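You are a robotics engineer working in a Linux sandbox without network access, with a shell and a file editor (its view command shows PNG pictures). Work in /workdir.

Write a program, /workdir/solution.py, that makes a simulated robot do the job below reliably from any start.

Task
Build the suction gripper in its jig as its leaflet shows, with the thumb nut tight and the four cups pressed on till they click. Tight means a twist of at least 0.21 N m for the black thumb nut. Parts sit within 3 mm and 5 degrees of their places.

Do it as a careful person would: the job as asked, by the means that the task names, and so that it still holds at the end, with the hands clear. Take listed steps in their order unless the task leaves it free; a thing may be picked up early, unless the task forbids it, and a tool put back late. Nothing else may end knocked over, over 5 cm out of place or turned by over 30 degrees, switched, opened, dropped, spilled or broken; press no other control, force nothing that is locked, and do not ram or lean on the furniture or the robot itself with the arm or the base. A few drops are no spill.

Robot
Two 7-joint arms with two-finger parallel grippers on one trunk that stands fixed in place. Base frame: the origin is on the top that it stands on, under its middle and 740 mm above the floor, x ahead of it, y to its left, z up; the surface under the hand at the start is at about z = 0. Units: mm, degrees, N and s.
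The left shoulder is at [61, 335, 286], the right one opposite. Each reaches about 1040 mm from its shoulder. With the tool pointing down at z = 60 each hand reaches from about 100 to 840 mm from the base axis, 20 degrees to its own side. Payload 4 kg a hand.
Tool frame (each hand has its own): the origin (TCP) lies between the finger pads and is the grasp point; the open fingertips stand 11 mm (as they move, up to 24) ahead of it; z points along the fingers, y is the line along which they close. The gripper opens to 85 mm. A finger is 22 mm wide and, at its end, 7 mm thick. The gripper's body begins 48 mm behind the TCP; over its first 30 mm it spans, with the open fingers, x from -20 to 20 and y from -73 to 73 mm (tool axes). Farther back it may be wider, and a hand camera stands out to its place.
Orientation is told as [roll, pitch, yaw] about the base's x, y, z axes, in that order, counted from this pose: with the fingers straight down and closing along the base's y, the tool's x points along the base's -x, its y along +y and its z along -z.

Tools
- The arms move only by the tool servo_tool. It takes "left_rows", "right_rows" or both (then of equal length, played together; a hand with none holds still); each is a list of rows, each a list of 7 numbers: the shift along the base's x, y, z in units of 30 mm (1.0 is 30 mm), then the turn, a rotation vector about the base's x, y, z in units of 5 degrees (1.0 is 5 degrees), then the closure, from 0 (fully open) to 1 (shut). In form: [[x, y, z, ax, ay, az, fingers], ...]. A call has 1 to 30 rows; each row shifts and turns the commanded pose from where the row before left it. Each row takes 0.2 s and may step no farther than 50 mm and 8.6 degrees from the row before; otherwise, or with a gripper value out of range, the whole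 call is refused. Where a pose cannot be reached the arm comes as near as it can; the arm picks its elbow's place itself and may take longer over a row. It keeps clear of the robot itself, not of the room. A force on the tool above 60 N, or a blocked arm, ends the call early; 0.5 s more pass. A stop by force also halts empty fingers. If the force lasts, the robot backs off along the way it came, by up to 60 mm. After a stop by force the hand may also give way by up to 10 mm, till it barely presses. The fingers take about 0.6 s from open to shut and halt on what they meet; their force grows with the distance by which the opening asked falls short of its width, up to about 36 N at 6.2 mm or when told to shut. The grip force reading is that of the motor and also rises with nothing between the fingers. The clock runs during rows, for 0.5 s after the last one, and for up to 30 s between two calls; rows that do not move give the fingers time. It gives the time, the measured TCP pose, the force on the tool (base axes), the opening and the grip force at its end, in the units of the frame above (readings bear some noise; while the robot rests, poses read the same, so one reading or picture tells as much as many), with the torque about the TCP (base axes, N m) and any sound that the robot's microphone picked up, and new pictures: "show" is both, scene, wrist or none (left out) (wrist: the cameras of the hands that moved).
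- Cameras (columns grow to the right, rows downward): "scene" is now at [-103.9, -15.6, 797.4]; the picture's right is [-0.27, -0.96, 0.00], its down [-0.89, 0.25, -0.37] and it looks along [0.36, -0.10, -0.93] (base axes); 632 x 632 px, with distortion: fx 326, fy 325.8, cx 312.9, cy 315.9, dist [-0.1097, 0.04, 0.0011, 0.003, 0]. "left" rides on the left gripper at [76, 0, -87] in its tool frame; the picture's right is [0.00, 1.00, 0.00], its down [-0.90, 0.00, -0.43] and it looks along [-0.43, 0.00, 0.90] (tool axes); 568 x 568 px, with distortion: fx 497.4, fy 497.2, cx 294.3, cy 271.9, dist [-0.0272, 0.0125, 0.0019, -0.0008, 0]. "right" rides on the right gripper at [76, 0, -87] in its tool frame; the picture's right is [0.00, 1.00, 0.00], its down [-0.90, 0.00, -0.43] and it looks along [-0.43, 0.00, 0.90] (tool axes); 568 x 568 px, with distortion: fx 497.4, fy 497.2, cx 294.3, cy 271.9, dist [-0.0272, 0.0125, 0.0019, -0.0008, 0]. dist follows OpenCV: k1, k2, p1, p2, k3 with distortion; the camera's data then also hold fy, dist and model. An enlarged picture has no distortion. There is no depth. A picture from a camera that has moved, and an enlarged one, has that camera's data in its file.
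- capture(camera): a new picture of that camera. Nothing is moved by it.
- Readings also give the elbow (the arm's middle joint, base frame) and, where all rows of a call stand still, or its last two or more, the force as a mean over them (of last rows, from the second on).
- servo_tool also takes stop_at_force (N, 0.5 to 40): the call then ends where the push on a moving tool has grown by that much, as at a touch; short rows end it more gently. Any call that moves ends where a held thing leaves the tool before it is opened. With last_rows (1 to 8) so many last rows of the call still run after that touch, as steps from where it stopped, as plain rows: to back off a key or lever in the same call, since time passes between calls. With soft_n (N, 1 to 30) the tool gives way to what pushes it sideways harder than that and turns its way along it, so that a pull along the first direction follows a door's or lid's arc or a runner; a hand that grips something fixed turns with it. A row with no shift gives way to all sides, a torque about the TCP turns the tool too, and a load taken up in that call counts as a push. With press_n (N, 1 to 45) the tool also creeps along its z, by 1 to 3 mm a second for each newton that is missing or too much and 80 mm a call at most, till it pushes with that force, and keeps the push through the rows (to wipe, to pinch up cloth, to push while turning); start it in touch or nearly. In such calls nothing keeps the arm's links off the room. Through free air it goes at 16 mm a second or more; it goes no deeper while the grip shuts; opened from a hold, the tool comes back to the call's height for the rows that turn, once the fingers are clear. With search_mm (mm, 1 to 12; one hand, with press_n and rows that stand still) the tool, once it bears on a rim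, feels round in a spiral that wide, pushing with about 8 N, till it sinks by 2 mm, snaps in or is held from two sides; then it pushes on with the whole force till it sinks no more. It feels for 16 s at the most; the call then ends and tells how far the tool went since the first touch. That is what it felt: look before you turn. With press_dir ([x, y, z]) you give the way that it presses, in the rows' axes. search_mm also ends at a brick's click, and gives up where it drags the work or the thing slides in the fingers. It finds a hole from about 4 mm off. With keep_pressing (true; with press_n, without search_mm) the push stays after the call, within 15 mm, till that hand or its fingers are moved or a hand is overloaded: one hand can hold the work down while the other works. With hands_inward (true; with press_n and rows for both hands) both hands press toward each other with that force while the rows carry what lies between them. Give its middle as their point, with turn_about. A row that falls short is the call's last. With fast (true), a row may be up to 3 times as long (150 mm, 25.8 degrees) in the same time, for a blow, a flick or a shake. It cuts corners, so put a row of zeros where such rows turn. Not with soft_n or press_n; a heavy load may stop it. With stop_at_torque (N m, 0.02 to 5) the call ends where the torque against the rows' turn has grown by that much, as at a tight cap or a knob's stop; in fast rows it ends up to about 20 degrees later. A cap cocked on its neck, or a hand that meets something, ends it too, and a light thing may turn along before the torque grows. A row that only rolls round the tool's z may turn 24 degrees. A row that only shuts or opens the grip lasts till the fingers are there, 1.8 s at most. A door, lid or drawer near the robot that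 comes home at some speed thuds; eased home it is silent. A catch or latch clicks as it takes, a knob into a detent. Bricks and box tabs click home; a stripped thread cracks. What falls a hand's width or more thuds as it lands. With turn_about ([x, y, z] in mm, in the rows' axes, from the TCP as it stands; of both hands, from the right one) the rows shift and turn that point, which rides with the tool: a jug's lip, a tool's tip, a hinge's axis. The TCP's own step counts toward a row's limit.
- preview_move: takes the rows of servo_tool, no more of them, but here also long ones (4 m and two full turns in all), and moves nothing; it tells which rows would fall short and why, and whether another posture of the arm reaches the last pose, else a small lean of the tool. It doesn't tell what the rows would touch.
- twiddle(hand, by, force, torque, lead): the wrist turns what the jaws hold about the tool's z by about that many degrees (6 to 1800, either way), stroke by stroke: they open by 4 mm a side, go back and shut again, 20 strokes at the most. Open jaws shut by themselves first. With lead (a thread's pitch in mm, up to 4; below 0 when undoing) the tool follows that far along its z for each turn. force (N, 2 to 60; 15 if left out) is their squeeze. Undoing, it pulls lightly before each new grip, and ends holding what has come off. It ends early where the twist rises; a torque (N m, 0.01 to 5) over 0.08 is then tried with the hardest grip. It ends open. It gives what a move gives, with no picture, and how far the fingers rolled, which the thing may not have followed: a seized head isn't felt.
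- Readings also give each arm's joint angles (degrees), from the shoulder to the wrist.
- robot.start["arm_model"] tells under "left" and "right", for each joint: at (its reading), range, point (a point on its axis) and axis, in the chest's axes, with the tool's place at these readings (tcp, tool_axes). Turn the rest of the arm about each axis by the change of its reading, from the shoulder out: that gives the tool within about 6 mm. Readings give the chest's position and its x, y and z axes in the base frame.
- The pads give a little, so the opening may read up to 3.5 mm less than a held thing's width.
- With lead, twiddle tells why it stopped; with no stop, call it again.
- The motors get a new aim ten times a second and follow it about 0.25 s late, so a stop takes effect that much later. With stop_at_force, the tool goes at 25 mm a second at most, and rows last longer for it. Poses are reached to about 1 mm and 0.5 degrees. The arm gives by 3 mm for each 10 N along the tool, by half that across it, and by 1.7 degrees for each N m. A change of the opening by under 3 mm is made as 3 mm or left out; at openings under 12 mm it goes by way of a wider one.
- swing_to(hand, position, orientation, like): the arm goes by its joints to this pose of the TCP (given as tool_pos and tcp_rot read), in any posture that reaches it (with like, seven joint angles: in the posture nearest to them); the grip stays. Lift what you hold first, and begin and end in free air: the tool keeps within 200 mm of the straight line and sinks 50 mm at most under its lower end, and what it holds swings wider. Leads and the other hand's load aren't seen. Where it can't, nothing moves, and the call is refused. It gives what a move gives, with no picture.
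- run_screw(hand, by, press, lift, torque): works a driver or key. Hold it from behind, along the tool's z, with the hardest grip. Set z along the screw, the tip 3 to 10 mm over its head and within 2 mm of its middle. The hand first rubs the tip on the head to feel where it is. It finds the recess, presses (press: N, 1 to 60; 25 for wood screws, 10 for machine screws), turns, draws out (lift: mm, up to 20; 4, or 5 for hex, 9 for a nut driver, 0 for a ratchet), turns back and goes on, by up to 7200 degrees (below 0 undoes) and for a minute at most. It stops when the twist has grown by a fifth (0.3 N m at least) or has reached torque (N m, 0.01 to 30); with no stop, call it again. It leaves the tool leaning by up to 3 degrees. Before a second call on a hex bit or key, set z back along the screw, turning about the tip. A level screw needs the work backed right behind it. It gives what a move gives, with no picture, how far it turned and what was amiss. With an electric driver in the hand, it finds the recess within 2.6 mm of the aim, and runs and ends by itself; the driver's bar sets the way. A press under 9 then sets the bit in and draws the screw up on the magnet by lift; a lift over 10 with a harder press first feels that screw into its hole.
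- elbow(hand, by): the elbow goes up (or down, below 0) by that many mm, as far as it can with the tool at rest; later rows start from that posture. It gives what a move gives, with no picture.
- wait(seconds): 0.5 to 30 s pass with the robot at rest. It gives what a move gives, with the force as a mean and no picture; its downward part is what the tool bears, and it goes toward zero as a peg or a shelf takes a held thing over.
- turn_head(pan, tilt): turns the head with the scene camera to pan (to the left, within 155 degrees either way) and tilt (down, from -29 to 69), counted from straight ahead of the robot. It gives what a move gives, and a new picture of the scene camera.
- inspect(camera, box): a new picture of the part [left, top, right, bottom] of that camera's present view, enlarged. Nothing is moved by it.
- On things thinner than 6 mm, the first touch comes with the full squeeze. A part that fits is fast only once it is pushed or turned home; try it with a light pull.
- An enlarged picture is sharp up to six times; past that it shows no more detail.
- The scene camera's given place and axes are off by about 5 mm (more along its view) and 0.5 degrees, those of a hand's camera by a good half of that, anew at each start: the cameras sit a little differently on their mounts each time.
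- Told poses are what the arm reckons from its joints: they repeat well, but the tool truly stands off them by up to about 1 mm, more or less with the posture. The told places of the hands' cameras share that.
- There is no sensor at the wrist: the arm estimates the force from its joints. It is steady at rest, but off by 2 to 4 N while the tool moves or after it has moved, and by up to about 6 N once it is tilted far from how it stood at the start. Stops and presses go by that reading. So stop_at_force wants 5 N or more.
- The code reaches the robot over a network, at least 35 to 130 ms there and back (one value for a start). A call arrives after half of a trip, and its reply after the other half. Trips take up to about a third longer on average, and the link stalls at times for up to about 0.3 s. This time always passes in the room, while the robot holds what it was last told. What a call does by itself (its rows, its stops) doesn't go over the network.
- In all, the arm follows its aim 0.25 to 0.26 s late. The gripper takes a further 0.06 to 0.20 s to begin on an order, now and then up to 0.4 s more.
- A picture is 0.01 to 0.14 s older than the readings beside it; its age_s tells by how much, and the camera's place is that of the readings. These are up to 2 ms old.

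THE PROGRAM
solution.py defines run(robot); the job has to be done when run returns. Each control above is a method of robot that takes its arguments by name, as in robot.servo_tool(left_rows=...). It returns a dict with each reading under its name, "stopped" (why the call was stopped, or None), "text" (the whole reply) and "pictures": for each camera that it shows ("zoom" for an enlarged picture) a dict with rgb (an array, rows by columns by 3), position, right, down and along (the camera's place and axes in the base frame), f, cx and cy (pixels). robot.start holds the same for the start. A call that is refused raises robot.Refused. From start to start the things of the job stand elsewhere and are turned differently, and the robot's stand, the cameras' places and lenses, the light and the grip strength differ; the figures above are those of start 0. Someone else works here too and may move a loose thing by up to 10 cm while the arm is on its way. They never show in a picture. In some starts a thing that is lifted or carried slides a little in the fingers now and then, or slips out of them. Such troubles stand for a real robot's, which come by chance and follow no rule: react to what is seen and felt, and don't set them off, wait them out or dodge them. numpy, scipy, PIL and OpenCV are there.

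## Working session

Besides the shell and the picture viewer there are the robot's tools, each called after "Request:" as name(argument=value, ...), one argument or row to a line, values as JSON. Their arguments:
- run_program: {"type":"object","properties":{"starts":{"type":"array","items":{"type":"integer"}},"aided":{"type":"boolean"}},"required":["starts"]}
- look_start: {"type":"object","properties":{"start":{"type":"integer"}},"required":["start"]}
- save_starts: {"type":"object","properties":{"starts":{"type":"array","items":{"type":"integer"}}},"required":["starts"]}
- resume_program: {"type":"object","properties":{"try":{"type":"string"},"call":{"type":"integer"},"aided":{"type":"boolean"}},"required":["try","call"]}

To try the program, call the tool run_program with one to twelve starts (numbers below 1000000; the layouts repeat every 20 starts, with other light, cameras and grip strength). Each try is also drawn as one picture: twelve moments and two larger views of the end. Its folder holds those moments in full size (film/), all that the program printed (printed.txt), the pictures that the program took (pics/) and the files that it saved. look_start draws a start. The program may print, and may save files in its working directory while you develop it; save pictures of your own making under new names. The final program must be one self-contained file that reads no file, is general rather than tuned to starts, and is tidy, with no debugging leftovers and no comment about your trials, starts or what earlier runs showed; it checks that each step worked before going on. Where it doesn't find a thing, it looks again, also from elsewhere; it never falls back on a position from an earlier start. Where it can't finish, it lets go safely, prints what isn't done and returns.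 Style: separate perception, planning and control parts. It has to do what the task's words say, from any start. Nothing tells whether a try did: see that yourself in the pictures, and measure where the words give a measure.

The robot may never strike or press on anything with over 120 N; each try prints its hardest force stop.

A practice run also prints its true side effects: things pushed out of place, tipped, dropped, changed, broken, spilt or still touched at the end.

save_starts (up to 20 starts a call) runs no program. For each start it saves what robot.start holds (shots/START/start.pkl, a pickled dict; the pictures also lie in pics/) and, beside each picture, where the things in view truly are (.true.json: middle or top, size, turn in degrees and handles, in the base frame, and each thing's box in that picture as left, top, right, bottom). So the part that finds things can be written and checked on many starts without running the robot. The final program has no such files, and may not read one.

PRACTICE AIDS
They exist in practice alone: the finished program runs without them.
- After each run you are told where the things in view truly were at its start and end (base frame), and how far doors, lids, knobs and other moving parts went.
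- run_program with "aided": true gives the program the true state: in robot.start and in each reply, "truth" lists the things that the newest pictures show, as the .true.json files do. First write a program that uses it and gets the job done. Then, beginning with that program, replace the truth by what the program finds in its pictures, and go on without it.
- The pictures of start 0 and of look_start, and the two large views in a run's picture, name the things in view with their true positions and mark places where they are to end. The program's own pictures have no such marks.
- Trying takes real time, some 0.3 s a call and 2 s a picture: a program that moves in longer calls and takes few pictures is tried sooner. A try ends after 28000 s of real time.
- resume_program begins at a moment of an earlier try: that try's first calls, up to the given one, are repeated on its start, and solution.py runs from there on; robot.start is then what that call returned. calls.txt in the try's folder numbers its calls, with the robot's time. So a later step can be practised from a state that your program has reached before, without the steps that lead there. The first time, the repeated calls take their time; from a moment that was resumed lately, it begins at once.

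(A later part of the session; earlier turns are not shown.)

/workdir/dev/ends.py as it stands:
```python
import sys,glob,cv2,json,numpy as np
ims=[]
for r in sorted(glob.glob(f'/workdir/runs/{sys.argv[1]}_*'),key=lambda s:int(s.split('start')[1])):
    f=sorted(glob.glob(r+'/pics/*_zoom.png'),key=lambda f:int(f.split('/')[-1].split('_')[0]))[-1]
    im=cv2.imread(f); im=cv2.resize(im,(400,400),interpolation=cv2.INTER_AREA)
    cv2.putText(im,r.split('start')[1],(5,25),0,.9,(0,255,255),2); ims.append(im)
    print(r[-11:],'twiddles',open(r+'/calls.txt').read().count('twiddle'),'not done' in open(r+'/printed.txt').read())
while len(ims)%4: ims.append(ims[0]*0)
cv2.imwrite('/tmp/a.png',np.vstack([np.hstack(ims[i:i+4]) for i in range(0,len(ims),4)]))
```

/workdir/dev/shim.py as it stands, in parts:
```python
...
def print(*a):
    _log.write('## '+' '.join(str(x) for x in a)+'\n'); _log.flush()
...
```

Request:
run_program(
  starts=[96,97,98,99,120,121,122,123,124,125,126,127],
  aided=false,
)

```text
start 96: the program ran to its end; ended at 886 s after 375 calls; force stops 0; side effects: none; picture: runs/055_start96/film.png
truly, at the start (base frame, mm): gripper hub middle [390.0, 116.0, 31.0], turned -19.0 degrees; brass cup holder middle [462.0, -172.0, 23.0], turned 62.0 degrees; brass cup holder middle [315.0, -222.0, 23.0], turned 17.0 degrees; brass cup holder middle [255.0, -185.0, 23.0], turned -23.0 degrees; brass cup holder middle [421.0, 6.0, 23.0], turned -169.0 degrees; long blue arm middle [125.0, -7.0, 7.0], turned -41.0 degrees; short black arm middle [117.0, 178.0, 7.0], turned 133.0 degrees; clamp disc middle [310.0, 146.0, 5.0], turned 156.0 degrees; black thumb nut middle [315.0, -288.0, 7.0], turned -96.0 degrees; red suction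 cup middle [438.0, -75.0, 15.0], turned -84.0 degrees; red suction cup middle [359.0, -358.0, 15.0], turned 41.0 degrees; red suction cup middle [405.0, -212.0, 15.0], turned 9.0 degrees; red suction cup middle [146.0, -288.0, 15.0], turned -38.0 degrees; gripper leaflet middle [628.0, -85.0, 133.0], turned -91.0 degrees; black top cover middle [405.0, -420.0, 9.0], turned -180.0 degrees; orange lens middle [395.0, -520.0, 26.0], turned -180.0 degrees
truly, at the end (base frame, mm): gripper hub middle [320.0, -50.0, 41.0], turned -90.0 degrees; brass cup holder middle [370.0, -50.0, 33.0], turned 80.0 degrees; brass cup holder middle [320.0, 16.0, 33.0], turned -8.0 degrees; brass cup holder middle [270.0, -50.0, 33.0], turned 175.0 degrees; long blue arm middle [320.0, -50.0, 39.0], turned -90.0 degrees; short black arm middle [320.0, -50.0, 39.0], turned 0.0 degrees; clamp disc middle [320.0, -50.0, 50.0], turned 142.0 degrees; black thumb nut middle [320.0, -50.0, 62.0], turned -120.0 degrees; red suction cup middle [270.0, -50.0, 62.0], turned -69.0 degrees; red suction cup middle [370.0, -50.0, 62.0], turned 86.0 degrees; red suction cup middle [320.0, -116.0, 62.0], turned 9.0 degrees; red suction cup middle [320.0, 16.0, 62.0], turned -9.0 degrees; orange lens middle [395.0, -520.0, 26.0], turned -180.0 degrees; black terminal base middle [285.0, -530.0, 21.0], turned -180.0 degrees; red light insert middle [445.0, -610.0, 16.0], turned -180.0 degrees; green light insert middle [305.0, -440.0, 16.0], turned -180.0 degrees
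hub: the part has slipped out of the right hand
the hub isn't in the hand as it should be; lowering it where it is
thumb nut: the thumb nut isn't where it was

start 97: the program ran to its end; ended at 719 s after 319 calls; force stops 0; side effects: none; picture: runs/055_start97/film.png
truly, at the start (base frame, mm): gripper hub middle [318.0, 217.0, 31.0], turned 73.0 degrees; brass cup holder middle [125.0, -262.0, 23.0], turned 14.0 degrees; brass cup holder middle [243.0, -203.0, 23.0], turned -6.0 degrees; brass cup holder middle [335.0, -255.0, 23.0], turned 149.0 degrees; brass cup holder middle [415.0, -147.0, 23.0], turned -44.0 degrees; long blue arm middle [66.0, 144.0, 7.0], turned 62.0 degrees; short black arm middle [180.0, 40.0, 7.0], turned 109.0 degrees; clamp disc middle [161.0, 140.0, 5.0], turned -3.0 degrees; black thumb nut middle [190.0, -66.0, 7.0], turned 75.0 degrees; red suction cup middle [458.0, 177.0, 15.0], turned 20.0 degrees; red suction cup middle [451.0, -89.0, 15.0], turned -136.0 degrees; red suction cup middle [164.0, -125.0, 15.0], turned 162.0 degrees; red suction cup middle [192.0, -296.0, 15.0], turned 3.0 degrees; gripper leaflet middle [627.0, -72.0, 133.0], turned -89.0 degrees; black top cover middle [405.0, -420.0, 9.0], turned 180.0 degrees; green light insert middle [305.0, -440.0, 16.0], turned 180.0 degrees
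truly, at the end (base frame, mm): gripper hub middle [320.0, -50.0, 41.0], turned 90.0 degrees; brass cup holder middle [320.0, 16.0, 33.0], turned 31.0 degrees; brass cup holder middle [320.0, -116.0, 33.0], turned 9.0 degrees; brass cup holder middle [270.0, -50.0, 33.0], turned -180.0 degrees; brass cup holder middle [370.0, -50.0, 33.0], turned -28.0 degrees; long blue arm middle [320.0, -50.0, 39.0], turned 91.0 degrees; short black arm middle [321.0, -50.0, 39.0], turned 1.0 degrees; clamp disc middle [320.0, -50.0, 50.0], turned -31.0 degrees; black thumb nut middle [320.0, -50.0, 62.0], turned 58.0 degrees; red suction cup middle [370.0, -50.0, 62.0], turned -10.0 degrees; red suction cup middle [270.0, -50.0, 62.0], turned -121.0 degrees; red suction cup middle [320.0, 16.0, 62.0], turned -167.0 degrees; red suction cup middle [320.0, -116.0, 62.0], turned 17.0 degrees; orange lens middle [395.0, -520.0, 26.0], turned 180.0 degrees; black terminal base middle [285.0, -530.0, 21.0], turned 180.0 degrees; red light insert middle [445.0, -610.0, 16.0], turned 180.0 degrees
thumb nut: the thumb nut isn't where it was

start 98: the program ran to its end; ended at 857 s after 373 calls; force stops 0; side effects: none; picture: runs/055_start98/film.png
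truly, at the start (base frame, mm): gripper hub middle [176.0, 337.0, 31.0], turned 156.0 degrees; brass cup holder middle [234.0, -190.0, 23.0], turned -30.0 degrees; brass cup holder middle [199.0, 105.0, 23.0], turned 175.0 degrees; brass cup holder middle [394.0, -204.0, 23.0], turned -152.0 degrees; brass cup holder middle [448.0, -22.0, 23.0], turned 127.0 degrees; long blue arm middle [158.0, 11.0, 7.0], turned 144.0 degrees; short black arm middle [477.0, 291.0, 7.0], turned -88.0 degrees; clamp disc middle [213.0, 182.0, 5.0], turned 99.0 degrees; black thumb nut middle [419.0, -82.0, 7.0], turned 130.0 degrees; red suction cup middle [451.0, -193.0, 15.0], turned -18.0 degrees; red suction cup middle [337.0, 204.0, 15.0], turned -53.0 degrees; red suction cup middle [194.0, -98.0, 15.0], turned -142.0 degrees; red suction cup middle [206.0, -244.0, 15.0], turned -30.0 degrees; gripper leaflet middle [619.0, 55.0, 133.0], turned -89.0 degrees; black top cover middle [405.0, -320.0, 9.0], turned 180.0 degrees; green light insert middle [305.0, -340.0, 16.0], turned 180.0 degrees
truly, at the end (base frame, mm): gripper hub middle [320.0, 50.0, 41.0], turned -90.0 degrees; brass cup holder middle [320.0, -17.0, 33.0], turned -15.0 degrees; brass cup holder middle [320.0, 116.0, 33.0], turned 160.0 degrees; brass cup holder middle [270.0, 50.0, 33.0], turned -150.0 degrees; brass cup holder middle [370.0, 50.0, 33.0], turned 143.0 degrees; long blue arm middle [320.0, 50.0, 39.0], turned 90.0 degrees; short black arm middle [321.0, 50.0, 39.0], turned 0.0 degrees; clamp disc middle [320.0, 50.0, 50.0], turned 84.0 degrees; black thumb nut middle [320.0, 50.0, 62.0], turned 128.0 degrees; red suction cup middle [370.0, 50.0, 62.0], turned -66.0 degrees; red suction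 cup middle [320.0, -17.0, 62.0], turned -84.0 degrees; red suction cup middle [320.0, 116.0, 62.0], turned -112.0 degrees; red suction cup middle [270.0, 50.0, 62.0], turned 14.0 degrees; red light insert middle [445.0, -510.0, 16.0], turned 180.0 degrees; orange lens middle [395.0, -420.0, 26.0], turned 180.0 degrees; black terminal base middle [285.0, -430.0, 21.0], turned 180.0 degrees
suction cup: the suction cup isn't where it was

start 99: the program ran to its end; ended at 927 s after 422 calls; force stops 0; side effects: none; picture: runs/055_start99/film.png
truly, at the start (base frame, mm): gripper hub middle [305.0, 309.0, 31.0], turned 130.0 degrees; brass cup holder middle [291.0, 10.0, 23.0], turned -25.0 degrees; brass cup holder middle [199.0, -28.0, 23.0], turned 170.0 degrees; brass cup holder middle [201.0, -156.0, 23.0], turned 143.0 degrees; brass cup holder middle [185.0, 81.0, 23.0], turned 59.0 degrees; long blue arm middle [340.0, 413.0, 7.0], turned -3.0 degrees; short black arm middle [457.0, 370.0, 7.0], turned 99.0 degrees; black thumb nut middle [462.0, 108.0, 7.0], turned -146.0 degrees; red suction cup middle [473.0, 202.0, 15.0], turned 168.0 degrees; red suction cup middle [390.0, 1.0, 15.0], turned -161.0 degrees; red suction cup middle [242.0, -85.0, 15.0], turned 132.0 degrees; red suction cup middle [422.0, -134.0, 15.0], turned 109.0 degrees; black top cover middle [405.0, -220.0, 9.0], turned 180.0 degrees; gripper leaflet middle [634.0, 150.0, 133.0], turned -90.0 degrees; green light insert middle [305.0, -240.0, 16.0], turned 180.0 degrees; orange lens middle [395.0, -320.0, 26.0], turned 180.0 degrees
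truly, at the end (base frame, mm): gripper hub middle [320.0, 150.0, 41.0], turned 90.0 degrees; brass cup holder middle [270.0, 150.0, 33.0], turned -55.0 degrees; brass cup holder middle [320.0, 84.0, 33.0], turned 170.0 degrees; brass cup holder middle [370.0, 150.0, 33.0], turned -171.0 degrees; brass cup holder middle [320.0, 216.0, 33.0], turned 45.0 degrees; long blue arm middle [320.0, 150.0, 39.0], turned -90.0 degrees; short black arm middle [320.0, 150.0, 39.0], turned -180.0 degrees; clamp disc middle [320.0, 149.0, 50.0], turned 135.0 degrees; black thumb nut middle [320.0, 150.0, 62.0], turned -178.0 degrees; red suction cup middle [270.0, 150.0, 62.0], turned 138.0 degrees; red suction cup middle [320.0, 84.0, 62.0], turned -162.0 degrees; red suction cup middle [320.0, 216.0, 62.0], turned 176.0 degrees; red suction cup middle [370.0, 150.0, 62.0], turned 96.0 degrees; red light insert middle [445.0, -410.0, 16.0], turned 180.0 degrees; stack light leaflet middle [634.0, -470.0, 133.0], turned -90.0 degrees; orange lens middle [395.0, -320.0, 26.0], turned 180.0 degrees
suction cup: the suction cup isn't where it was

start 120: the program ran to its end; ended at 697 s after 296 calls; force stops 0; side effects: none; picture: runs/055_start120/film.png
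truly, at the start (base frame, mm): gripper hub middle [468.0, -165.0, 31.0], turned -107.0 degrees; brass cup holder middle [256.0, 26.0, 23.0], turned -175.0 degrees; brass cup holder middle [354.0, -268.0, 23.0], turned -106.0 degrees; brass cup holder middle [489.0, -51.0, 23.0], turned -120.0 degrees; brass cup holder middle [288.0, -236.0, 23.0], turned 142.0 degrees; long blue arm middle [395.0, 145.0, 7.0], turned -51.0 degrees; short black arm middle [452.0, 29.0, 7.0], turned 169.0 degrees; clamp disc middle [248.0, 118.0, 5.0], turned -147.0 degrees; black thumb nut middle [236.0, -346.0, 7.0], turned 35.0 degrees; red suction cup middle [209.0, -77.0, 15.0], turned -112.0 degrees; red suction cup middle [436.0, -251.0, 15.0], turned 61.0 degrees; red suction cup middle [371.0, -410.0, 15.0], turned 11.0 degrees; red suction cup middle [184.0, -181.0, 15.0], turned 141.0 degrees; black top cover middle [405.0, -470.0, 9.0], turned 180.0 degrees; orange lens middle [395.0, -570.0, 26.0], turned 180.0 degrees; green light insert middle [305.0, -490.0, 16.0], turned 180.0 degrees
truly, at the end (base frame, mm): gripper hub middle [320.0, -100.0, 41.0], turned -90.0 degrees; brass cup holder middle [320.0, -34.0, 33.0], turned -175.0 degrees; brass cup holder middle [370.0, -100.0, 33.0], turned -91.0 degrees; brass cup holder middle [320.0, -166.0, 33.0], turned 144.0 degrees; long blue arm middle [320.0, -100.0, 39.0], turned -90.0 degrees; short black arm middle [320.0, -101.0, 39.0], turned -180.0 degrees; clamp disc middle [320.0, -101.0, 50.0], turned -177.0 degrees; black thumb nut middle [320.0, -100.0, 62.0], turned 16.0 degrees; red suction cup middle [320.0, -34.0, 62.0], turned -97.0 degrees; red suction cup middle [270.0, -100.0, 62.0], turned 91.0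 degrees; red suction cup middle [370.0, -100.0, 62.0], turned 56.0 degrees; red suction cup middle [320.0, -166.0, 62.0], turned 156.0 degrees; orange lens middle [395.0, -570.0, 26.0], turned 180.0 degrees; black terminal base middle [285.0, -580.0, 21.0], turned 180.0 degrees; green light insert middle [305.0, -490.0, 16.0], turned 180.0 degrees; red light insert middle [445.0, -660.0, 16.0], turned 180.0 degrees

start 121: the program ran to its end; ended at 806 s after 345 calls; force stops 0; side effects: none; picture: runs/055_start121/film.png
truly, at the start (base frame, mm): gripper hub middle [172.0, -62.0, 31.0], turned -74.0 degrees; brass cup holder middle [297.0, -347.0, 23.0], turned 97.0 degrees; brass cup holder middle [455.0, -175.0, 23.0], turned 65.0 degrees; brass cup holder middle [201.0, -249.0, 23.0], turned -74.0 degrees; brass cup holder middle [436.0, -66.0, 23.0], turned 15.0 degrees; long blue arm middle [342.0, 216.0, 7.0], turned 137.0 degrees; short black arm middle [219.0, 91.0, 7.0], turned 158.0 degrees; clamp disc middle [478.0, 77.0, 5.0], turned -48.0 degrees; black thumb nut middle [109.0, -82.0, 7.0], turned 80.0 degrees; red suction cup middle [365.0, 117.0, 15.0], turned -162.0 degrees; red suction cup middle [279.0, -229.0, 15.0], turned -141.0 degrees; red suction cup middle [377.0, -315.0, 15.0], turned -161.0 degrees; red suction cup middle [366.0, -184.0, 15.0], turned 59.0 degrees; gripper leaflet middle [634.0, -50.0, 133.0], turned -90.0 degrees; orange lens middle [395.0, -520.0, 26.0], turned 180.0 degrees; black top cover middle [405.0, -420.0, 9.0], turned 180.0 degrees
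truly, at the end (base frame, mm): gripper hub middle [320.0, -50.0, 41.0], turned -90.0 degrees; brass cup holder middle [370.0, -50.0, 33.0], turned 171.0 degrees; brass cup holder middle [320.0, 16.0, 33.0], turned -43.0 degrees; brass cup holder middle [270.0, -50.0, 33.0], turned 31.0 degrees; long blue arm middle [320.0, -50.0, 39.0], turned 90.0 degrees; short black arm middle [320.0, -50.0, 39.0], turned -179.0 degrees; clamp disc middle [320.0, -50.0, 50.0], turned -46.0 degrees; black thumb nut middle [320.0, -50.0, 62.0], turned 77.0 degrees; red suction cup middle [370.0, -50.0, 62.0], turned 167.0 degrees; red suction cup middle [320.0, 16.0, 62.0], turned -125.0 degrees; red suction cup middle [270.0, -50.0, 62.0], turned -115.0 degrees; red suction cup middle [320.0, -117.0, 62.0], turned 59.0 degrees; orange lens middle [395.0, -520.0, 26.0], turned 180.0 degrees; black terminal base middle [285.0, -530.0, 21.0], turned 180.0 degrees; red light insert middle [445.0, -610.0, 16.0], turned 180.0 degrees; green light insert middle [305.0, -440.0, 16.0], turned 180.0 degrees
hub: the hub isn't where it was

start 122: the program ran to its end; ended at 800 s after 341 calls; force stops 0; side effects: none; picture: runs/055_start122/film.png
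truly, at the start (base frame, mm): gripper hub middle [129.0, 143.0, 31.0], turned -147.0 degrees; brass cup holder middle [424.0, -10.0, 23.0], turned -91.0 degrees; brass cup holder middle [192.0, -298.0, 23.0], turned 119.0 degrees; brass cup holder middle [330.0, -187.0, 23.0], turned -159.0 degrees; brass cup holder middle [315.0, -344.0, 23.0], turned -66.0 degrees; long blue arm middle [127.0, -111.0, 7.0], turned -172.0 degrees; short black arm middle [359.0, 181.0, 7.0], turned 114.0 degrees; clamp disc middle [253.0, 162.0, 5.0], turned -165.0 degrees; black thumb nut middle [372.0, -280.0, 7.0], turned -171.0 degrees; red suction cup middle [436.0, -141.0, 15.0], turned 86.0 degrees; red suction cup middle [364.0, 85.0, 15.0], turned 9.0 degrees; red suction cup middle [102.0, -238.0, 15.0], turned 13.0 degrees; red suction cup middle [266.0, -220.0, 15.0], turned 108.0 degrees; black top cover middle [405.0, -420.0, 9.0], turned -180.0 degrees; gripper leaflet middle [634.0, -50.0, 133.0], turned -90.0 degrees; green light insert middle [305.0, -440.0, 16.0], turned -180.0 degrees
truly, at the end (base frame, mm): gripper hub middle [320.0, -50.0, 41.0], turned -90.0 degrees; brass cup holder middle [270.0, -50.0, 33.0], turned -106.0 degrees; brass cup holder middle [320.0, -116.0, 33.0], turned -159.0 degrees; brass cup holder middle [370.0, -50.0, 33.0], turned 11.0 degrees; long blue arm middle [320.0, -49.0, 39.0], turned -90.0 degrees; short black arm middle [319.0, -50.0, 39.0], turned -180.0 degrees; clamp disc middle [321.0, -49.0, 50.0], turned -179.0 degrees; black thumb nut middle [320.0, -50.0, 62.0], turned -150.0 degrees; red suction cup middle [370.0, -50.0, 62.0], turned 85.0 degrees; red suction cup middle [270.0, -50.0, 62.0], turned -52.0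 degrees; red suction cup middle [320.0, 16.0, 62.0], turned 29.0 degrees; red suction cup middle [320.0, -116.0, 62.0], turned 123.0 degrees; orange lens middle [395.0, -520.0, 26.0], turned -180.0 degrees; black terminal base middle [285.0, -530.0, 21.0], turned -180.0 degrees; red light insert middle [445.0, -610.0, 16.0], turned -180.0 degrees; green light insert middle [305.0, -440.0, 16.0], turned -180.0 degrees
long blue arm: the long blue arm isn't where it was

start 123: the program ran to its end; ended at 1170 s after 543 calls; force stops 0; side effects: none; picture: runs/055_start123/film.png
truly, at the start (base frame, mm): gripper hub middle [239.0, 101.0, 31.0], turned -98.0 degrees; brass cup holder middle [140.0, -70.0, 23.0], turned 18.0 degrees; brass cup holder middle [189.0, -131.0, 23.0], turned 138.0 degrees; brass cup holder middle [458.0, -98.0, 23.0], turned -5.0 degrees; brass cup holder middle [290.0, -165.0, 23.0], turned -112.0 degrees; long blue arm middle [283.0, 309.0, 7.0], turned 20.0 degrees; short black arm middle [342.0, 162.0, 7.0], turned -155.0 degrees; clamp disc middle [207.0, 215.0, 5.0], turned -138.0 degrees; black thumb nut middle [280.0, -248.0, 7.0], turned 104.0 degrees; red suction cup middle [441.0, -50.0, 15.0], turned 174.0 degrees; red suction cup middle [118.0, -238.0, 15.0], turned 157.0 degrees; red suction cup middle [388.0, 69.0, 15.0], turned 33.0 degrees; red suction cup middle [425.0, -347.0, 15.0], turned 68.0 degrees; black top cover middle [405.0, -420.0, 9.0], turned 180.0 degrees; gripper leaflet middle [634.0, -50.0, 133.0], turned -90.0 degrees; green light insert middle [305.0, -440.0, 16.0], turned 180.0 degrees
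truly, at the end (base frame, mm): gripper hub middle [320.0, -50.0, 41.0], turned -90.0 degrees; brass cup holder middle [370.0, -50.0, 33.0], turned 101.0 degrees; brass cup holder middle [320.0, 16.0, 33.0], turned 169.0 degrees; brass cup holder middle [270.0, -50.0, 33.0], turned 70.0 degrees; long blue arm middle [320.0, -50.0, 39.0], turned 90.0 degrees; short black arm middle [320.0, -50.0, 39.0], turned -180.0 degrees; clamp disc middle [320.0, -50.0, 50.0], turned -177.0 degrees; black thumb nut middle [320.0, -50.0, 62.0], turned 85.0 degrees; red suction cup middle [270.0, -50.0, 62.0], turned -171.0 degrees; red suction cup middle [320.0, 16.0, 62.0], turned -173.0 degrees; red suction cup middle [320.0, -116.0, 62.0], turned 18.0 degrees; red suction cup middle [370.0, -50.0, 62.0], turned 84.0 degrees; orange lens middle [395.0, -520.0, 26.0], turned 180.0 degrees; black terminal base middle [285.0, -530.0, 21.0], turned 180.0 degrees; red light insert middle [445.0, -610.0, 16.0], turned 180.0 degrees; green light insert middle [305.0, -440.0, 16.0], turned 180.0 degrees
cup holder: the part has slipped out of the left hand
cup holder: the part has slipped out of the right hand
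cup holder: the hand has no room to put the cup holder down as it holds it

start 124: the program ran to its end; ended at 839 s after 383 calls; force stops 0; side effects: none; picture: runs/055_start124/film.png
truly, at the start (base frame, mm): gripper hub middle [481.0, 130.0, 31.0], turned -57.0 degrees; brass cup holder middle [291.0, -274.0, 23.0], turned -133.0 degrees; brass cup holder middle [301.0, -342.0, 23.0], turned -113.0 degrees; brass cup holder middle [336.0, -231.0, 23.0], turned 74.0 degrees; brass cup holder middle [454.0, -249.0, 23.0], turned -92.0 degrees; long blue arm middle [273.0, 154.0, 7.0], turned -78.0 degrees; short black arm middle [389.0, 185.0, 7.0], turned 98.0 degrees; clamp disc middle [487.0, -153.0, 5.0], turned -24.0 degrees; black thumb nut middle [116.0, -253.0, 7.0], turned 153.0 degrees; red suction cup middle [201.0, 149.0, 15.0], turned 108.0 degrees; red suction cup middle [158.0, -20.0, 15.0], turned 174.0 degrees; red suction cup middle [485.0, 0.0, 15.0], turned 78.0 degrees; red suction cup middle [225.0, -231.0, 15.0], turned 71.0 degrees; black top cover middle [405.0, -420.0, 9.0], turned 180.0 degrees; gripper leaflet middle [634.0, -50.0, 133.0], turned -90.0 degrees; green light insert middle [305.0, -440.0, 16.0], turned 180.0 degrees
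truly, at the end (base frame, mm): gripper hub middle [320.0, -50.0, 41.0], turned -90.0 degrees; brass cup holder middle [320.0, 16.0, 33.0], turned -118.0 degrees; brass cup holder middle [370.0, -50.0, 33.0], turned -69.0 degrees; brass cup holder middle [320.0, -116.0, 33.0], turned 74.0 degrees; brass cup holder middle [270.0, -50.0, 33.0], turned -77.0 degrees; long blue arm middle [320.0, -50.0, 39.0], turned -90.0 degrees; short black arm middle [320.0, -50.0, 39.0], turned 0.0 degrees; clamp disc middle [320.0, -50.0, 50.0], turned 7.0 degrees; black thumb nut middle [320.0, -50.0, 62.0], turned 76.0 degrees; red suction cup middle [370.0, -50.0, 62.0], turned 113.0 degrees; red suction cup middle [320.0, 16.0, 62.0], turned -156.0 degrees; red suction cup middle [270.0, -50.0, 62.0], turned 4.0 degrees; red suction cup middle [320.0, -116.0, 62.0], turned 86.0 degrees; orange lens middle [395.0, -520.0, 26.0], turned 180.0 degrees; black terminal base middle [285.0, -530.0, 21.0], turned 180.0 degrees; red light insert middle [445.0, -610.0, 16.0], turned 180.0 degrees
suction cup: the suction cup isn't where it was

start 125: the program ran to its end; ended at 717 s after 303 calls; force stops 0; side effects: none; picture: runs/055_start125/film.png
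truly, at the start (base frame, mm): gripper hub middle [179.0, 22.0, 31.0], turned -46.0 degrees; brass cup holder middle [291.0, -145.0, 23.0], turned 87.0 degrees; brass cup holder middle [473.0, -110.0, 23.0], turned 54.0 degrees; brass cup holder middle [426.0, -60.0, 23.0], turned -133.0 degrees; brass cup holder middle [490.0, -170.0, 23.0], turned -5.0 degrees; long blue arm middle [375.0, 327.0, 7.0], turned 0.0 degrees; short black arm middle [370.0, 217.0, 7.0], turned 4.0 degrees; clamp disc middle [131.0, 151.0, 5.0], turned -175.0 degrees; black thumb nut middle [403.0, -178.0, 7.0], turned -78.0 degrees; red suction cup middle [303.0, -231.0, 15.0], turned 146.0 degrees; red suction cup middle [483.0, 13.0, 15.0], turned -157.0 degrees; red suction cup middle [120.0, -141.0, 15.0], turned -112.0 degrees; red suction cup middle [186.0, -104.0, 15.0], turned 70.0 degrees; gripper leaflet middle [634.0, 50.0, 133.0], turned -90.0 degrees; black top cover middle [405.0, -320.0, 9.0], turned 180.0 degrees; green light insert middle [305.0, -340.0, 16.0], turned 180.0 degrees
truly, at the end (base frame, mm): gripper hub middle [320.0, 50.0, 41.0], turned -90.0 degrees; brass cup holder middle [320.0, 116.0, 33.0], turned 104.0 degrees; brass cup holder middle [370.0, 50.0, 33.0], turned 38.0 degrees; brass cup holder middle [320.0, -16.0, 33.0], turned -119.0 degrees; brass cup holder middle [270.0, 50.0, 33.0], turned 75.0 degrees; long blue arm middle [320.0, 50.0, 39.0], turned -90.0 degrees; short black arm middle [320.0, 50.0, 39.0], turned 0.0 degrees; clamp disc middle [320.0, 50.0, 50.0], turned 155.0 degrees; black thumb nut middle [320.0, 50.0, 62.0], turned -80.0 degrees; red suction cup middle [270.0, 50.0, 62.0], turned 177.0 degrees; red suction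 cup middle [370.0, 50.0, 62.0], turned -142.0 degrees; red suction cup middle [320.0, 116.0, 62.0], turned -67.0 degrees; red suction cup middle [320.0, -16.0, 62.0], turned 85.0 degrees; red light insert middle [445.0, -510.0, 16.0], turned 180.0 degrees; orange lens middle [395.0, -420.0, 26.0], turned 180.0 degrees; black terminal base middle [285.0, -430.0, 21.0], turned 180.0 degrees

start 126: the program ran to its end; ended at 1021 s after 432 calls; force stops 0; side effects: none; picture: runs/055_start126/film.png
truly, at the start (base frame, mm): gripper hub middle [91.0, 57.0, 31.0], turned -174.0 degrees; brass cup holder middle [300.0, -354.0, 23.0], turned -113.0 degrees; brass cup holder middle [149.0, -116.0, 23.0], turned 19.0 degrees; brass cup holder middle [352.0, -377.0, 23.0], turned 177.0 degrees; brass cup holder middle [346.0, -269.0, 23.0], turned 175.0 degrees; long blue arm middle [171.0, 205.0, 7.0], turned -43.0 degrees; short black arm middle [433.0, -114.0, 7.0], turned -83.0 degrees; clamp disc middle [472.0, 138.0, 5.0], turned -36.0 degrees; black thumb nut middle [391.0, -233.0, 7.0], turned -23.0 degrees; red suction cup middle [336.0, 253.0, 15.0], turned 180.0 degrees; red suction cup middle [200.0, 31.0, 15.0], turned -122.0 degrees; red suction cup middle [125.0, -237.0, 15.0], turned 49.0 degrees; red suction cup middle [187.0, -57.0, 15.0], turned -18.0 degrees; black top cover middle [405.0, -420.0, 9.0], turned -180.0 degrees; gripper leaflet middle [634.0, -50.0, 133.0], turned -90.0 degrees; orange lens middle [395.0, -520.0, 26.0], turned -180.0 degrees
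truly, at the end (base frame, mm): gripper hub middle [320.0, -50.0, 41.0], turned -90.0 degrees; brass cup holder middle [370.0, -50.0, 33.0], turned -101.0 degrees; brass cup holder middle [320.0, 16.0, 33.0], turned 48.0 degrees; long blue arm middle [320.0, -50.0, 39.0], turned -90.0 degrees; short black arm middle [320.0, -50.0, 39.0], turned -180.0 degrees; clamp disc middle [320.0, -50.0, 50.0], turned -44.0 degrees; black thumb nut middle [320.0, -50.0, 62.0], turned -22.0 degrees; red suction cup middle [370.0, -50.0, 62.0], turned 149.0 degrees; red suction cup middle [320.0, 16.0, 62.0], turned -138.0 degrees; red suction cup middle [320.0, -116.0, 62.0], turned 85.0 degrees; red suction cup middle [270.0, -50.0, 62.0], turned 32.0 degrees; orange lens middle [395.0, -520.0, 26.0], turned -180.0 degrees; black terminal base middle [285.0, -530.0, 21.0], turned -180.0 degrees; red light insert middle [445.0, -610.0, 16.0], turned -180.0 degrees; green light insert middle [305.0, -440.0, 16.0], turned -180.0 degrees; black top cover middle [405.0, -420.0, 9.0], turned -180.0 degrees
cup holder: the cup holder isn't in the hand as it should be
the cup holder isn't in the hand as it should be; lowering it where it is
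thumb nut: the thumb nut isn't where it was
suction cup: the suction cup isn't in the hand as it should be
the suction cup isn't in the hand as it should be; lowering it where it is

start 127: the program ran to its end; ended at 742 s after 307 calls; force stops 0; side effects: none; picture: runs/055_start127/film.png
truly, at the start (base frame, mm): gripper hub middle [173.0, 248.0, 31.0], turned 71.0 degrees; brass cup holder middle [430.0, 40.0, 23.0], turned 179.0 degrees; brass cup holder middle [304.0, -205.0, 23.0], turned 55.0 degrees; brass cup holder middle [189.0, -264.0, 23.0], turned -61.0 degrees; brass cup holder middle [494.0, -174.0, 23.0], turned 173.0 degrees; long blue arm middle [318.0, 216.0, 7.0], turned -19.0 degrees; short black arm middle [453.0, 179.0, 7.0], turned -108.0 degrees; clamp disc middle [207.0, 116.0, 5.0], turned 15.0 degrees; black thumb nut middle [168.0, -35.0, 7.0], turned -64.0 degrees; red suction cup middle [515.0, -123.0, 15.0], turned -151.0 degrees; red suction cup middle [465.0, -236.0, 15.0], turned 17.0 degrees; red suction cup middle [88.0, 48.0, 15.0], turned 125.0 degrees; red suction cup middle [408.0, -123.0, 15.0], turned -171.0 degrees; gripper leaflet middle [626.0, 164.0, 133.0], turned -91.0 degrees; black top cover middle [405.0, -320.0, 9.0], turned 180.0 degrees; orange lens middle [395.0, -420.0, 26.0], turned 180.0 degrees
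truly, at the end (base frame, mm): gripper hub middle [320.0, 50.0, 41.0], turned 90.0 degrees; brass cup holder middle [320.0, -16.0, 33.0], turned 164.0 degrees; brass cup holder middle [320.0, 116.0, 33.0], turned 84.0 degrees; brass cup holder middle [370.0, 50.0, 33.0], turned -16.0 degrees; long blue arm middle [320.0, 50.0, 39.0], turned 90.0 degrees; short black arm middle [320.0, 50.0, 39.0], turned -180.0 degrees; clamp disc middle [320.0, 50.0, 50.0], turned 1.0 degrees; black thumb nut middle [320.0, 50.0, 62.0], turned -104.0 degrees; red suction cup middle [270.0, 50.0, 62.0], turned -122.0 degrees; red suction cup middle [370.0, 50.0, 62.0], turned 33.0 degrees; red suction cup middle [320.0, 116.0, 62.0], turned 110.0 degrees; red suction cup middle [320.0, -16.0, 62.0], turned -156.0 degrees; red light insert middle [445.0, -510.0, 16.0], turned 180.0 degrees; orange lens middle [395.0, -420.0, 26.0], turned 180.0 degrees; black terminal base middle [285.0, -430.0, 21.0], turned 180.0 degrees; stack light leaflet middle [633.0, -570.0, 133.0], turned -90.0 degrees
```

```bash
cd /workdir; python3 dev/ends.py 055; for s in 96 126 123; do echo == $s; cut -c1-200 runs/055_start$s/printed.txt | head -12; done; ls runs/055_start126; grep -c . runs/055_start126/calls.txt
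```

```text
055_start96 twiddles 4 False
055_start97 twiddles 4 False
055_start98 twiddles 4 False
055_start99 twiddles 4 False
55_start120 twiddles 4 False
55_start121 twiddles 4 False
55_start122 twiddles 4 False
55_start123 twiddles 4 False
55_start124 twiddles 4 False
55_start125 twiddles 4 False
55_start126 twiddles 9 False
55_start127 twiddles 8 False
== 96
hub: the part has slipped out of the right hand
the hub isn't in the hand as it should be; lowering it where it is
thumb nut: the thumb nut isn't where it was
== 126
cup holder: the cup holder isn't in the hand as it should be
the cup holder isn't in the hand as it should be; lowering it where it is
thumb nut: the thumb nut isn't where it was
suction cup: the suction cup isn't in the hand as it should be
the suction cup isn't in the hand as it should be; lowering it where it is
== 123
cup holder: the part has slipped out of the left hand
cup holder: the part has slipped out of the right hand
cup holder: the hand has no room to put the cup holder down as it holds it
calls.txt
film
film.png
pics
printed.txt
solution.py
432
```

View /tmp/a.png

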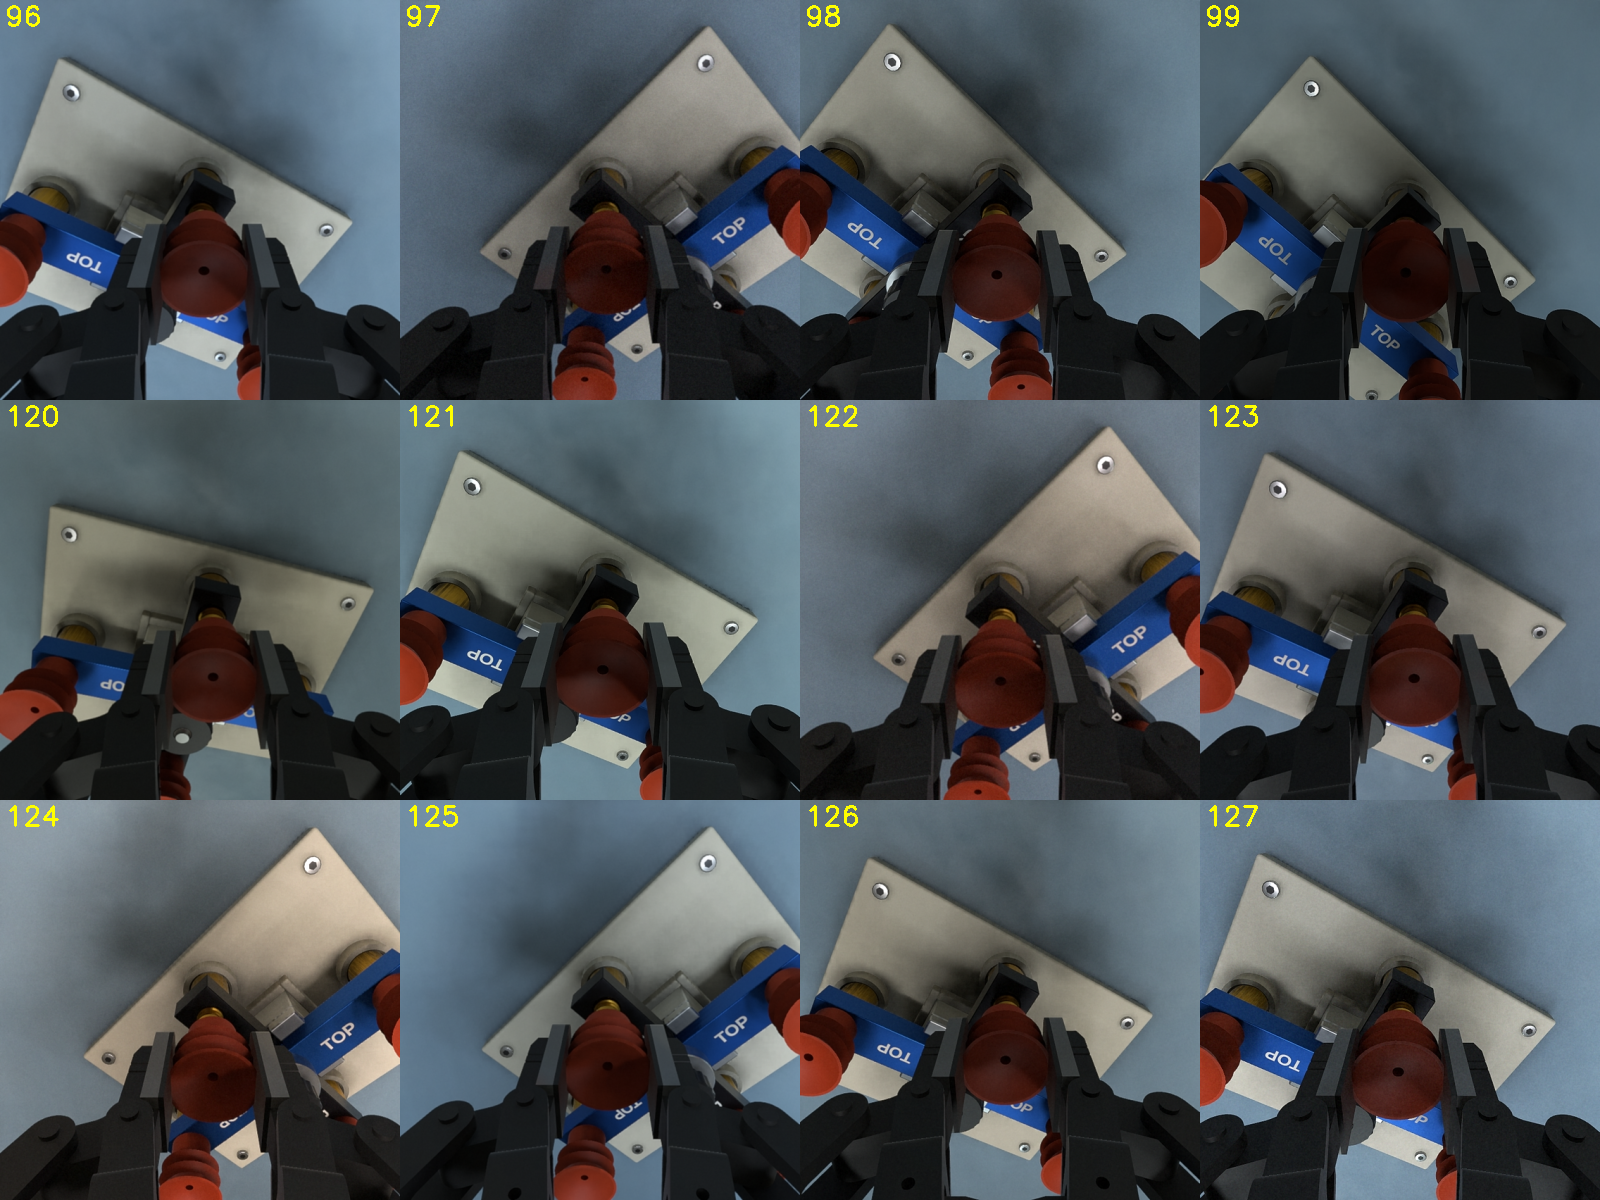

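```bash
cd /workdir; python3 - <<'EOF'
from PIL import Image, ImageDraw
import glob
S=[96,97,98,99,120,121,122,123,124,125,126,127]
im=Image.open('runs/055_start126/film.png'); print(im.size)
W=Image.new('RGB',(1800,1400))
for i,s in enumerate(S):
    im=Image.open(f'runs/055_start{s}/film.png').convert('RGB'); w,h=im.size
    c=im.crop((w//2,h-int(h*0.42),w,h)).resize((450,466)); ImageDraw.Draw(c).text((5,5),str(s),fill=(255,255,0))
    W.paste(c,(i%4*450,i//4*466))
W.save('/tmp/a.png')
EOF
grep -n twiddle runs/055_start126/calls.txt runs/055_start127/calls.txt
```

```text
(1280, 1000)
runs/055_start126/calls.txt:293:293 591.0 s twiddle
runs/055_start126/calls.txt:294:294 662.6 s twiddle
runs/055_start126/calls.txt:295:295 700.4 s twiddle
runs/055_start126/calls.txt:296:296 714.2 s twiddle
runs/055_start126/calls.txt:297:297 727.8 s twiddle
runs/055_start126/calls.txt:298:298 741.5 s twiddle
runs/055_start126/calls.txt:299:299 755.2 s twiddle
runs/055_start126/calls.txt:300:300 768.2 s twiddle
runs/055_start126/calls.txt:301:301 779.8 s twiddle
runs/055_start127/calls.txt:212:212 430.2 s twiddle
runs/055_start127/calls.txt:213:213 501.9 s twiddle
runs/055_start127/calls.txt:214:214 541.4 s twiddle
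runs/055_start127/calls.txt:215:215 555.1 s twiddle
runs/055_start127/calls.txt:216:216 568.8 s twiddle
runs/055_start127/calls.txt:217:217 582.5 s twiddle
runs/055_start127/calls.txt:218:218 596.2 s twiddle
runs/055_start127/calls.txt:219:219 609.1 s twiddle
```

View /workdir/runs/055_start126/film.png

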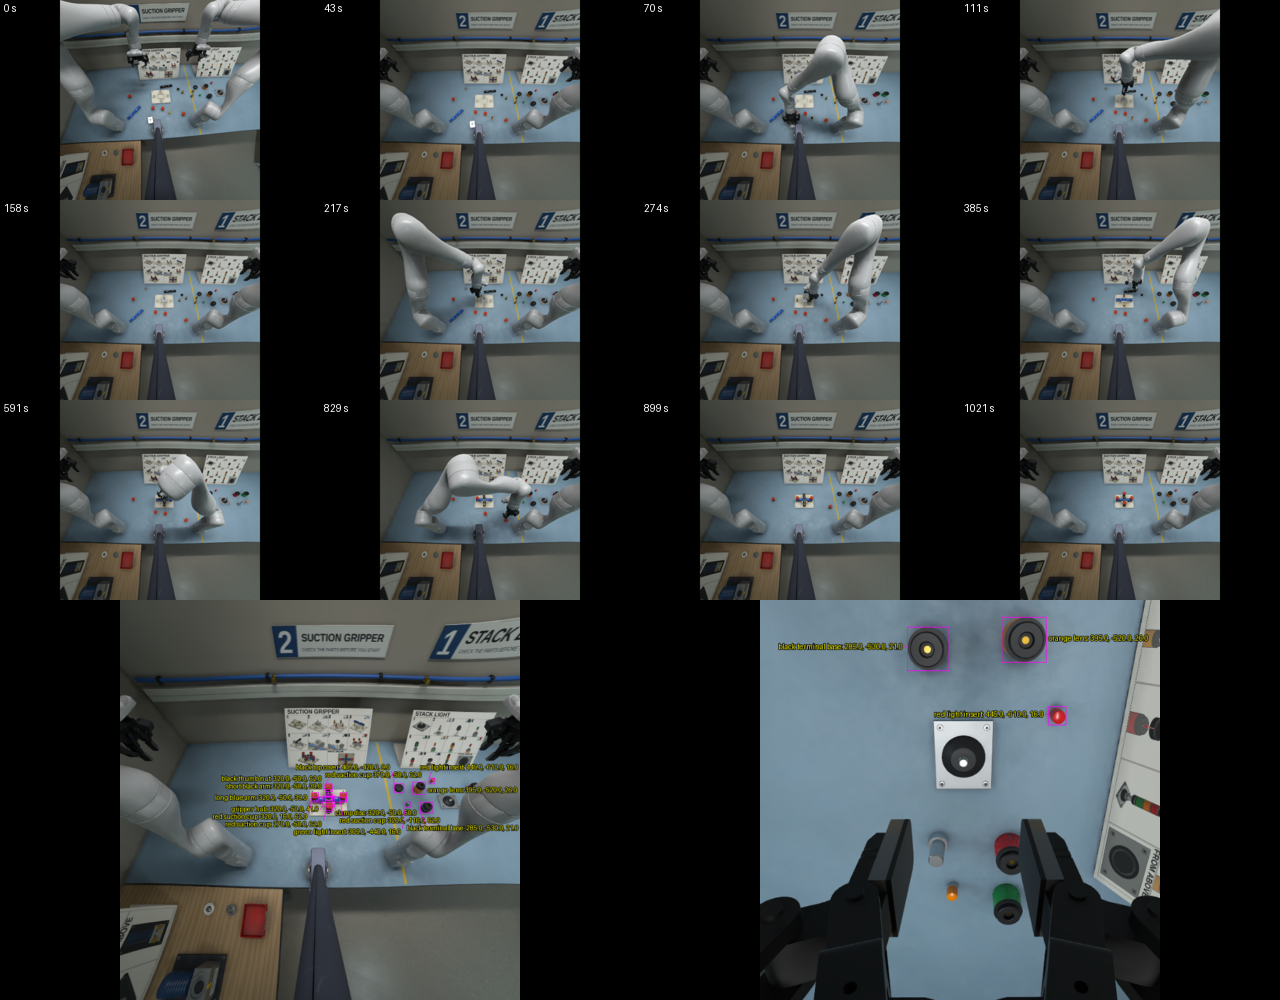

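```bash
cd /workdir; cat > solution.py <<'EOF'
import numpy as np
def yaw(r):
    return [t['yaw'] for t in r.get('truth', []) if 'nut' in t['name']]
def run(robot):
    s = robot.start
    h = min(('left', 'right'), key=lambda h: s[h + '_tool_pos'][2])
    print(h, s[h + '_tool_pos'], s[h + '_torque'], s[h + '_grip_width'], str(s.get('text'))[-300:].replace('\n', ' | '))
    print('yaw before', yaw(robot.capture(camera=h)))
    r = robot.servo_tool(**{h + '_rows': [[0] * 6 + [1]] * 4}); t0 = r[h + '_torque'][2]
    print('shut', r[h + '_torque'], r[h + '_grip_force'])
    for k in range(10):
        r = robot.servo_tool(**{h + '_rows': [[0, 0, 0, 0, 0, -0.06, 1]] + [[0] * 6 + [1]] * 3}, show='wrist')
        print(k, 'roll', r[h + '_tcp_rot'][2], 'twist', round(r[h + '_torque'][2] - t0, 2), 'nut', yaw(r))
EOF
```

```text
(no output)
```

Request:
resume_program(
  try="055_start126",
  call=301,
  aided=true,
)

```text
start 126: the program ran to its end; ended at 795 s after 12 calls; force stops 0; side effects: grip thumb nut is still touched; picture: runs/056_start126/film.png
truly, at the start (base frame, mm): gripper hub middle [91.0, 57.0, 31.0], turned -174.0 degrees; brass cup holder middle [300.0, -354.0, 23.0], turned -113.0 degrees; brass cup holder middle [149.0, -116.0, 23.0], turned 19.0 degrees; brass cup holder middle [352.0, -377.0, 23.0], turned 177.0 degrees; brass cup holder middle [346.0, -269.0, 23.0], turned 175.0 degrees; long blue arm middle [171.0, 205.0, 7.0], turned -43.0 degrees; short black arm middle [433.0, -114.0, 7.0], turned -83.0 degrees; clamp disc middle [472.0, 138.0, 5.0], turned -36.0 degrees; black thumb nut middle [391.0, -233.0, 7.0], turned -23.0 degrees; red suction cup middle [336.0, 253.0, 15.0], turned 180.0 degrees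; red suction cup middle [200.0, 31.0, 15.0], turned -122.0 degrees; red suction cup middle [125.0, -237.0, 15.0], turned 49.0 degrees; red suction cup middle [187.0, -57.0, 15.0], turned -18.0 degrees; black top cover middle [405.0, -420.0, 9.0], turned -180.0 degrees; gripper leaflet middle [634.0, -50.0, 133.0], turned -90.0 degrees; orange lens middle [395.0, -520.0, 26.0], turned -180.0 degrees
truly, at the end (base frame, mm): gripper hub middle [320.0, -50.0, 41.0], turned -91.0 degrees; brass cup holder middle [370.0, -50.0, 33.0], turned -101.0 degrees; brass cup holder middle [320.0, 16.0, 33.0], turned 48.0 degrees; brass cup holder middle [270.0, -50.0, 33.0], turned -135.0 degrees; brass cup holder middle [320.0, -116.0, 33.0], turned -154.0 degrees; long blue arm middle [320.0, -50.0, 39.0], turned -91.0 degrees; short black arm middle [320.0, -50.0, 39.0], turned 179.0 degrees; clamp disc middle [320.0, -50.0, 50.0], turned -45.0 degrees; black thumb nut middle [320.0, -50.0, 62.0], turned -24.0 degrees; red suction cup middle [336.0, 253.0, 15.0], turned 180.0 degrees; red suction cup middle [200.0, 31.0, 15.0], turned -122.0 degrees; red suction cup middle [125.0, -237.0, 15.0], turned 49.0 degrees; red suction cup middle [187.0, -57.0, 15.0], turned -18.0 degrees; gripper leaflet middle [634.0, -50.0, 133.0], turned -90.0 degrees; black top cover middle [405.0, -420.0, 9.0], turned -180.0 degrees; green light insert middle [305.0, -440.0, 16.0], turned -180.0 degrees
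right [318.6, -51.5, 82.6] [0.13, 0.31, -0.09] 40.8 : [42.6, 29.7, -6.2, 116.4, 5.9, 34.6, -7.8] | right_elbow: [216.1, -193.1, 652.2] | chest position: [0.0, -0.1, 285.9] | chest axes: [[1.0, 0.0, 0.0], [0.0, 1.0, 0.0], [0.0, 0.0, 1.0]] | head pan, tilt: [-0.1, 62.0] | fingers rolled: 2.0 | strokes: 2 | stopped: the twist at the wrist rose to the torque asked for
yaw before [-21.0]
shut [0.12, 0.31, -0.1] 26.9
0 roll -134.9 twist 0.02 nut [-21.0]
1 roll -135.4 twist 0.04 nut [-22.0]
2 roll -135.8 twist 0.05 nut [-22.0]
3 roll -135.8 twist 0.03 nut [-22.0]
4 roll -136.2 twist 0.03 nut [-23.0]
5 roll -136.5 twist 0.13 nut [-23.0]
6 roll -136.6 twist 0.2 nut [-23.0]
7 roll -136.8 twist 0.21 nut [-23.0]
8 roll -137.0 twist 0.2 nut [-23.0]
9 roll -137.2 twist 0.25 nut [-24.0]
```

```bash
cd /workdir; cat > solution.py <<'EOF'
def yaw(r):
    return {t['name'].split()[-1]: t['yaw'] for t in r.get('truth', []) if t['name'].split()[-1] in ('nut', 'hub', 'disc')}
def run(robot):
    h = 'right'
    print('before', yaw(robot.capture(camera=h)))
    r = robot.servo_tool(**{h + '_rows': [[0] * 6 + [1]] * 4}); t0 = r[h + '_torque'][2]
    for k in range(18):
        r = robot.servo_tool(**{h + '_rows': [[0, 0, 0, 0, 0, -0.1, 1]] + [[0] * 6 + [1]] * 3}, show='wrist')
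        print(k, 'roll', r[h + '_tcp_rot'][2], 'twist', round(r[h + '_torque'][2] - t0, 2), yaw(r))
EOF
```

```text
(no output)
```

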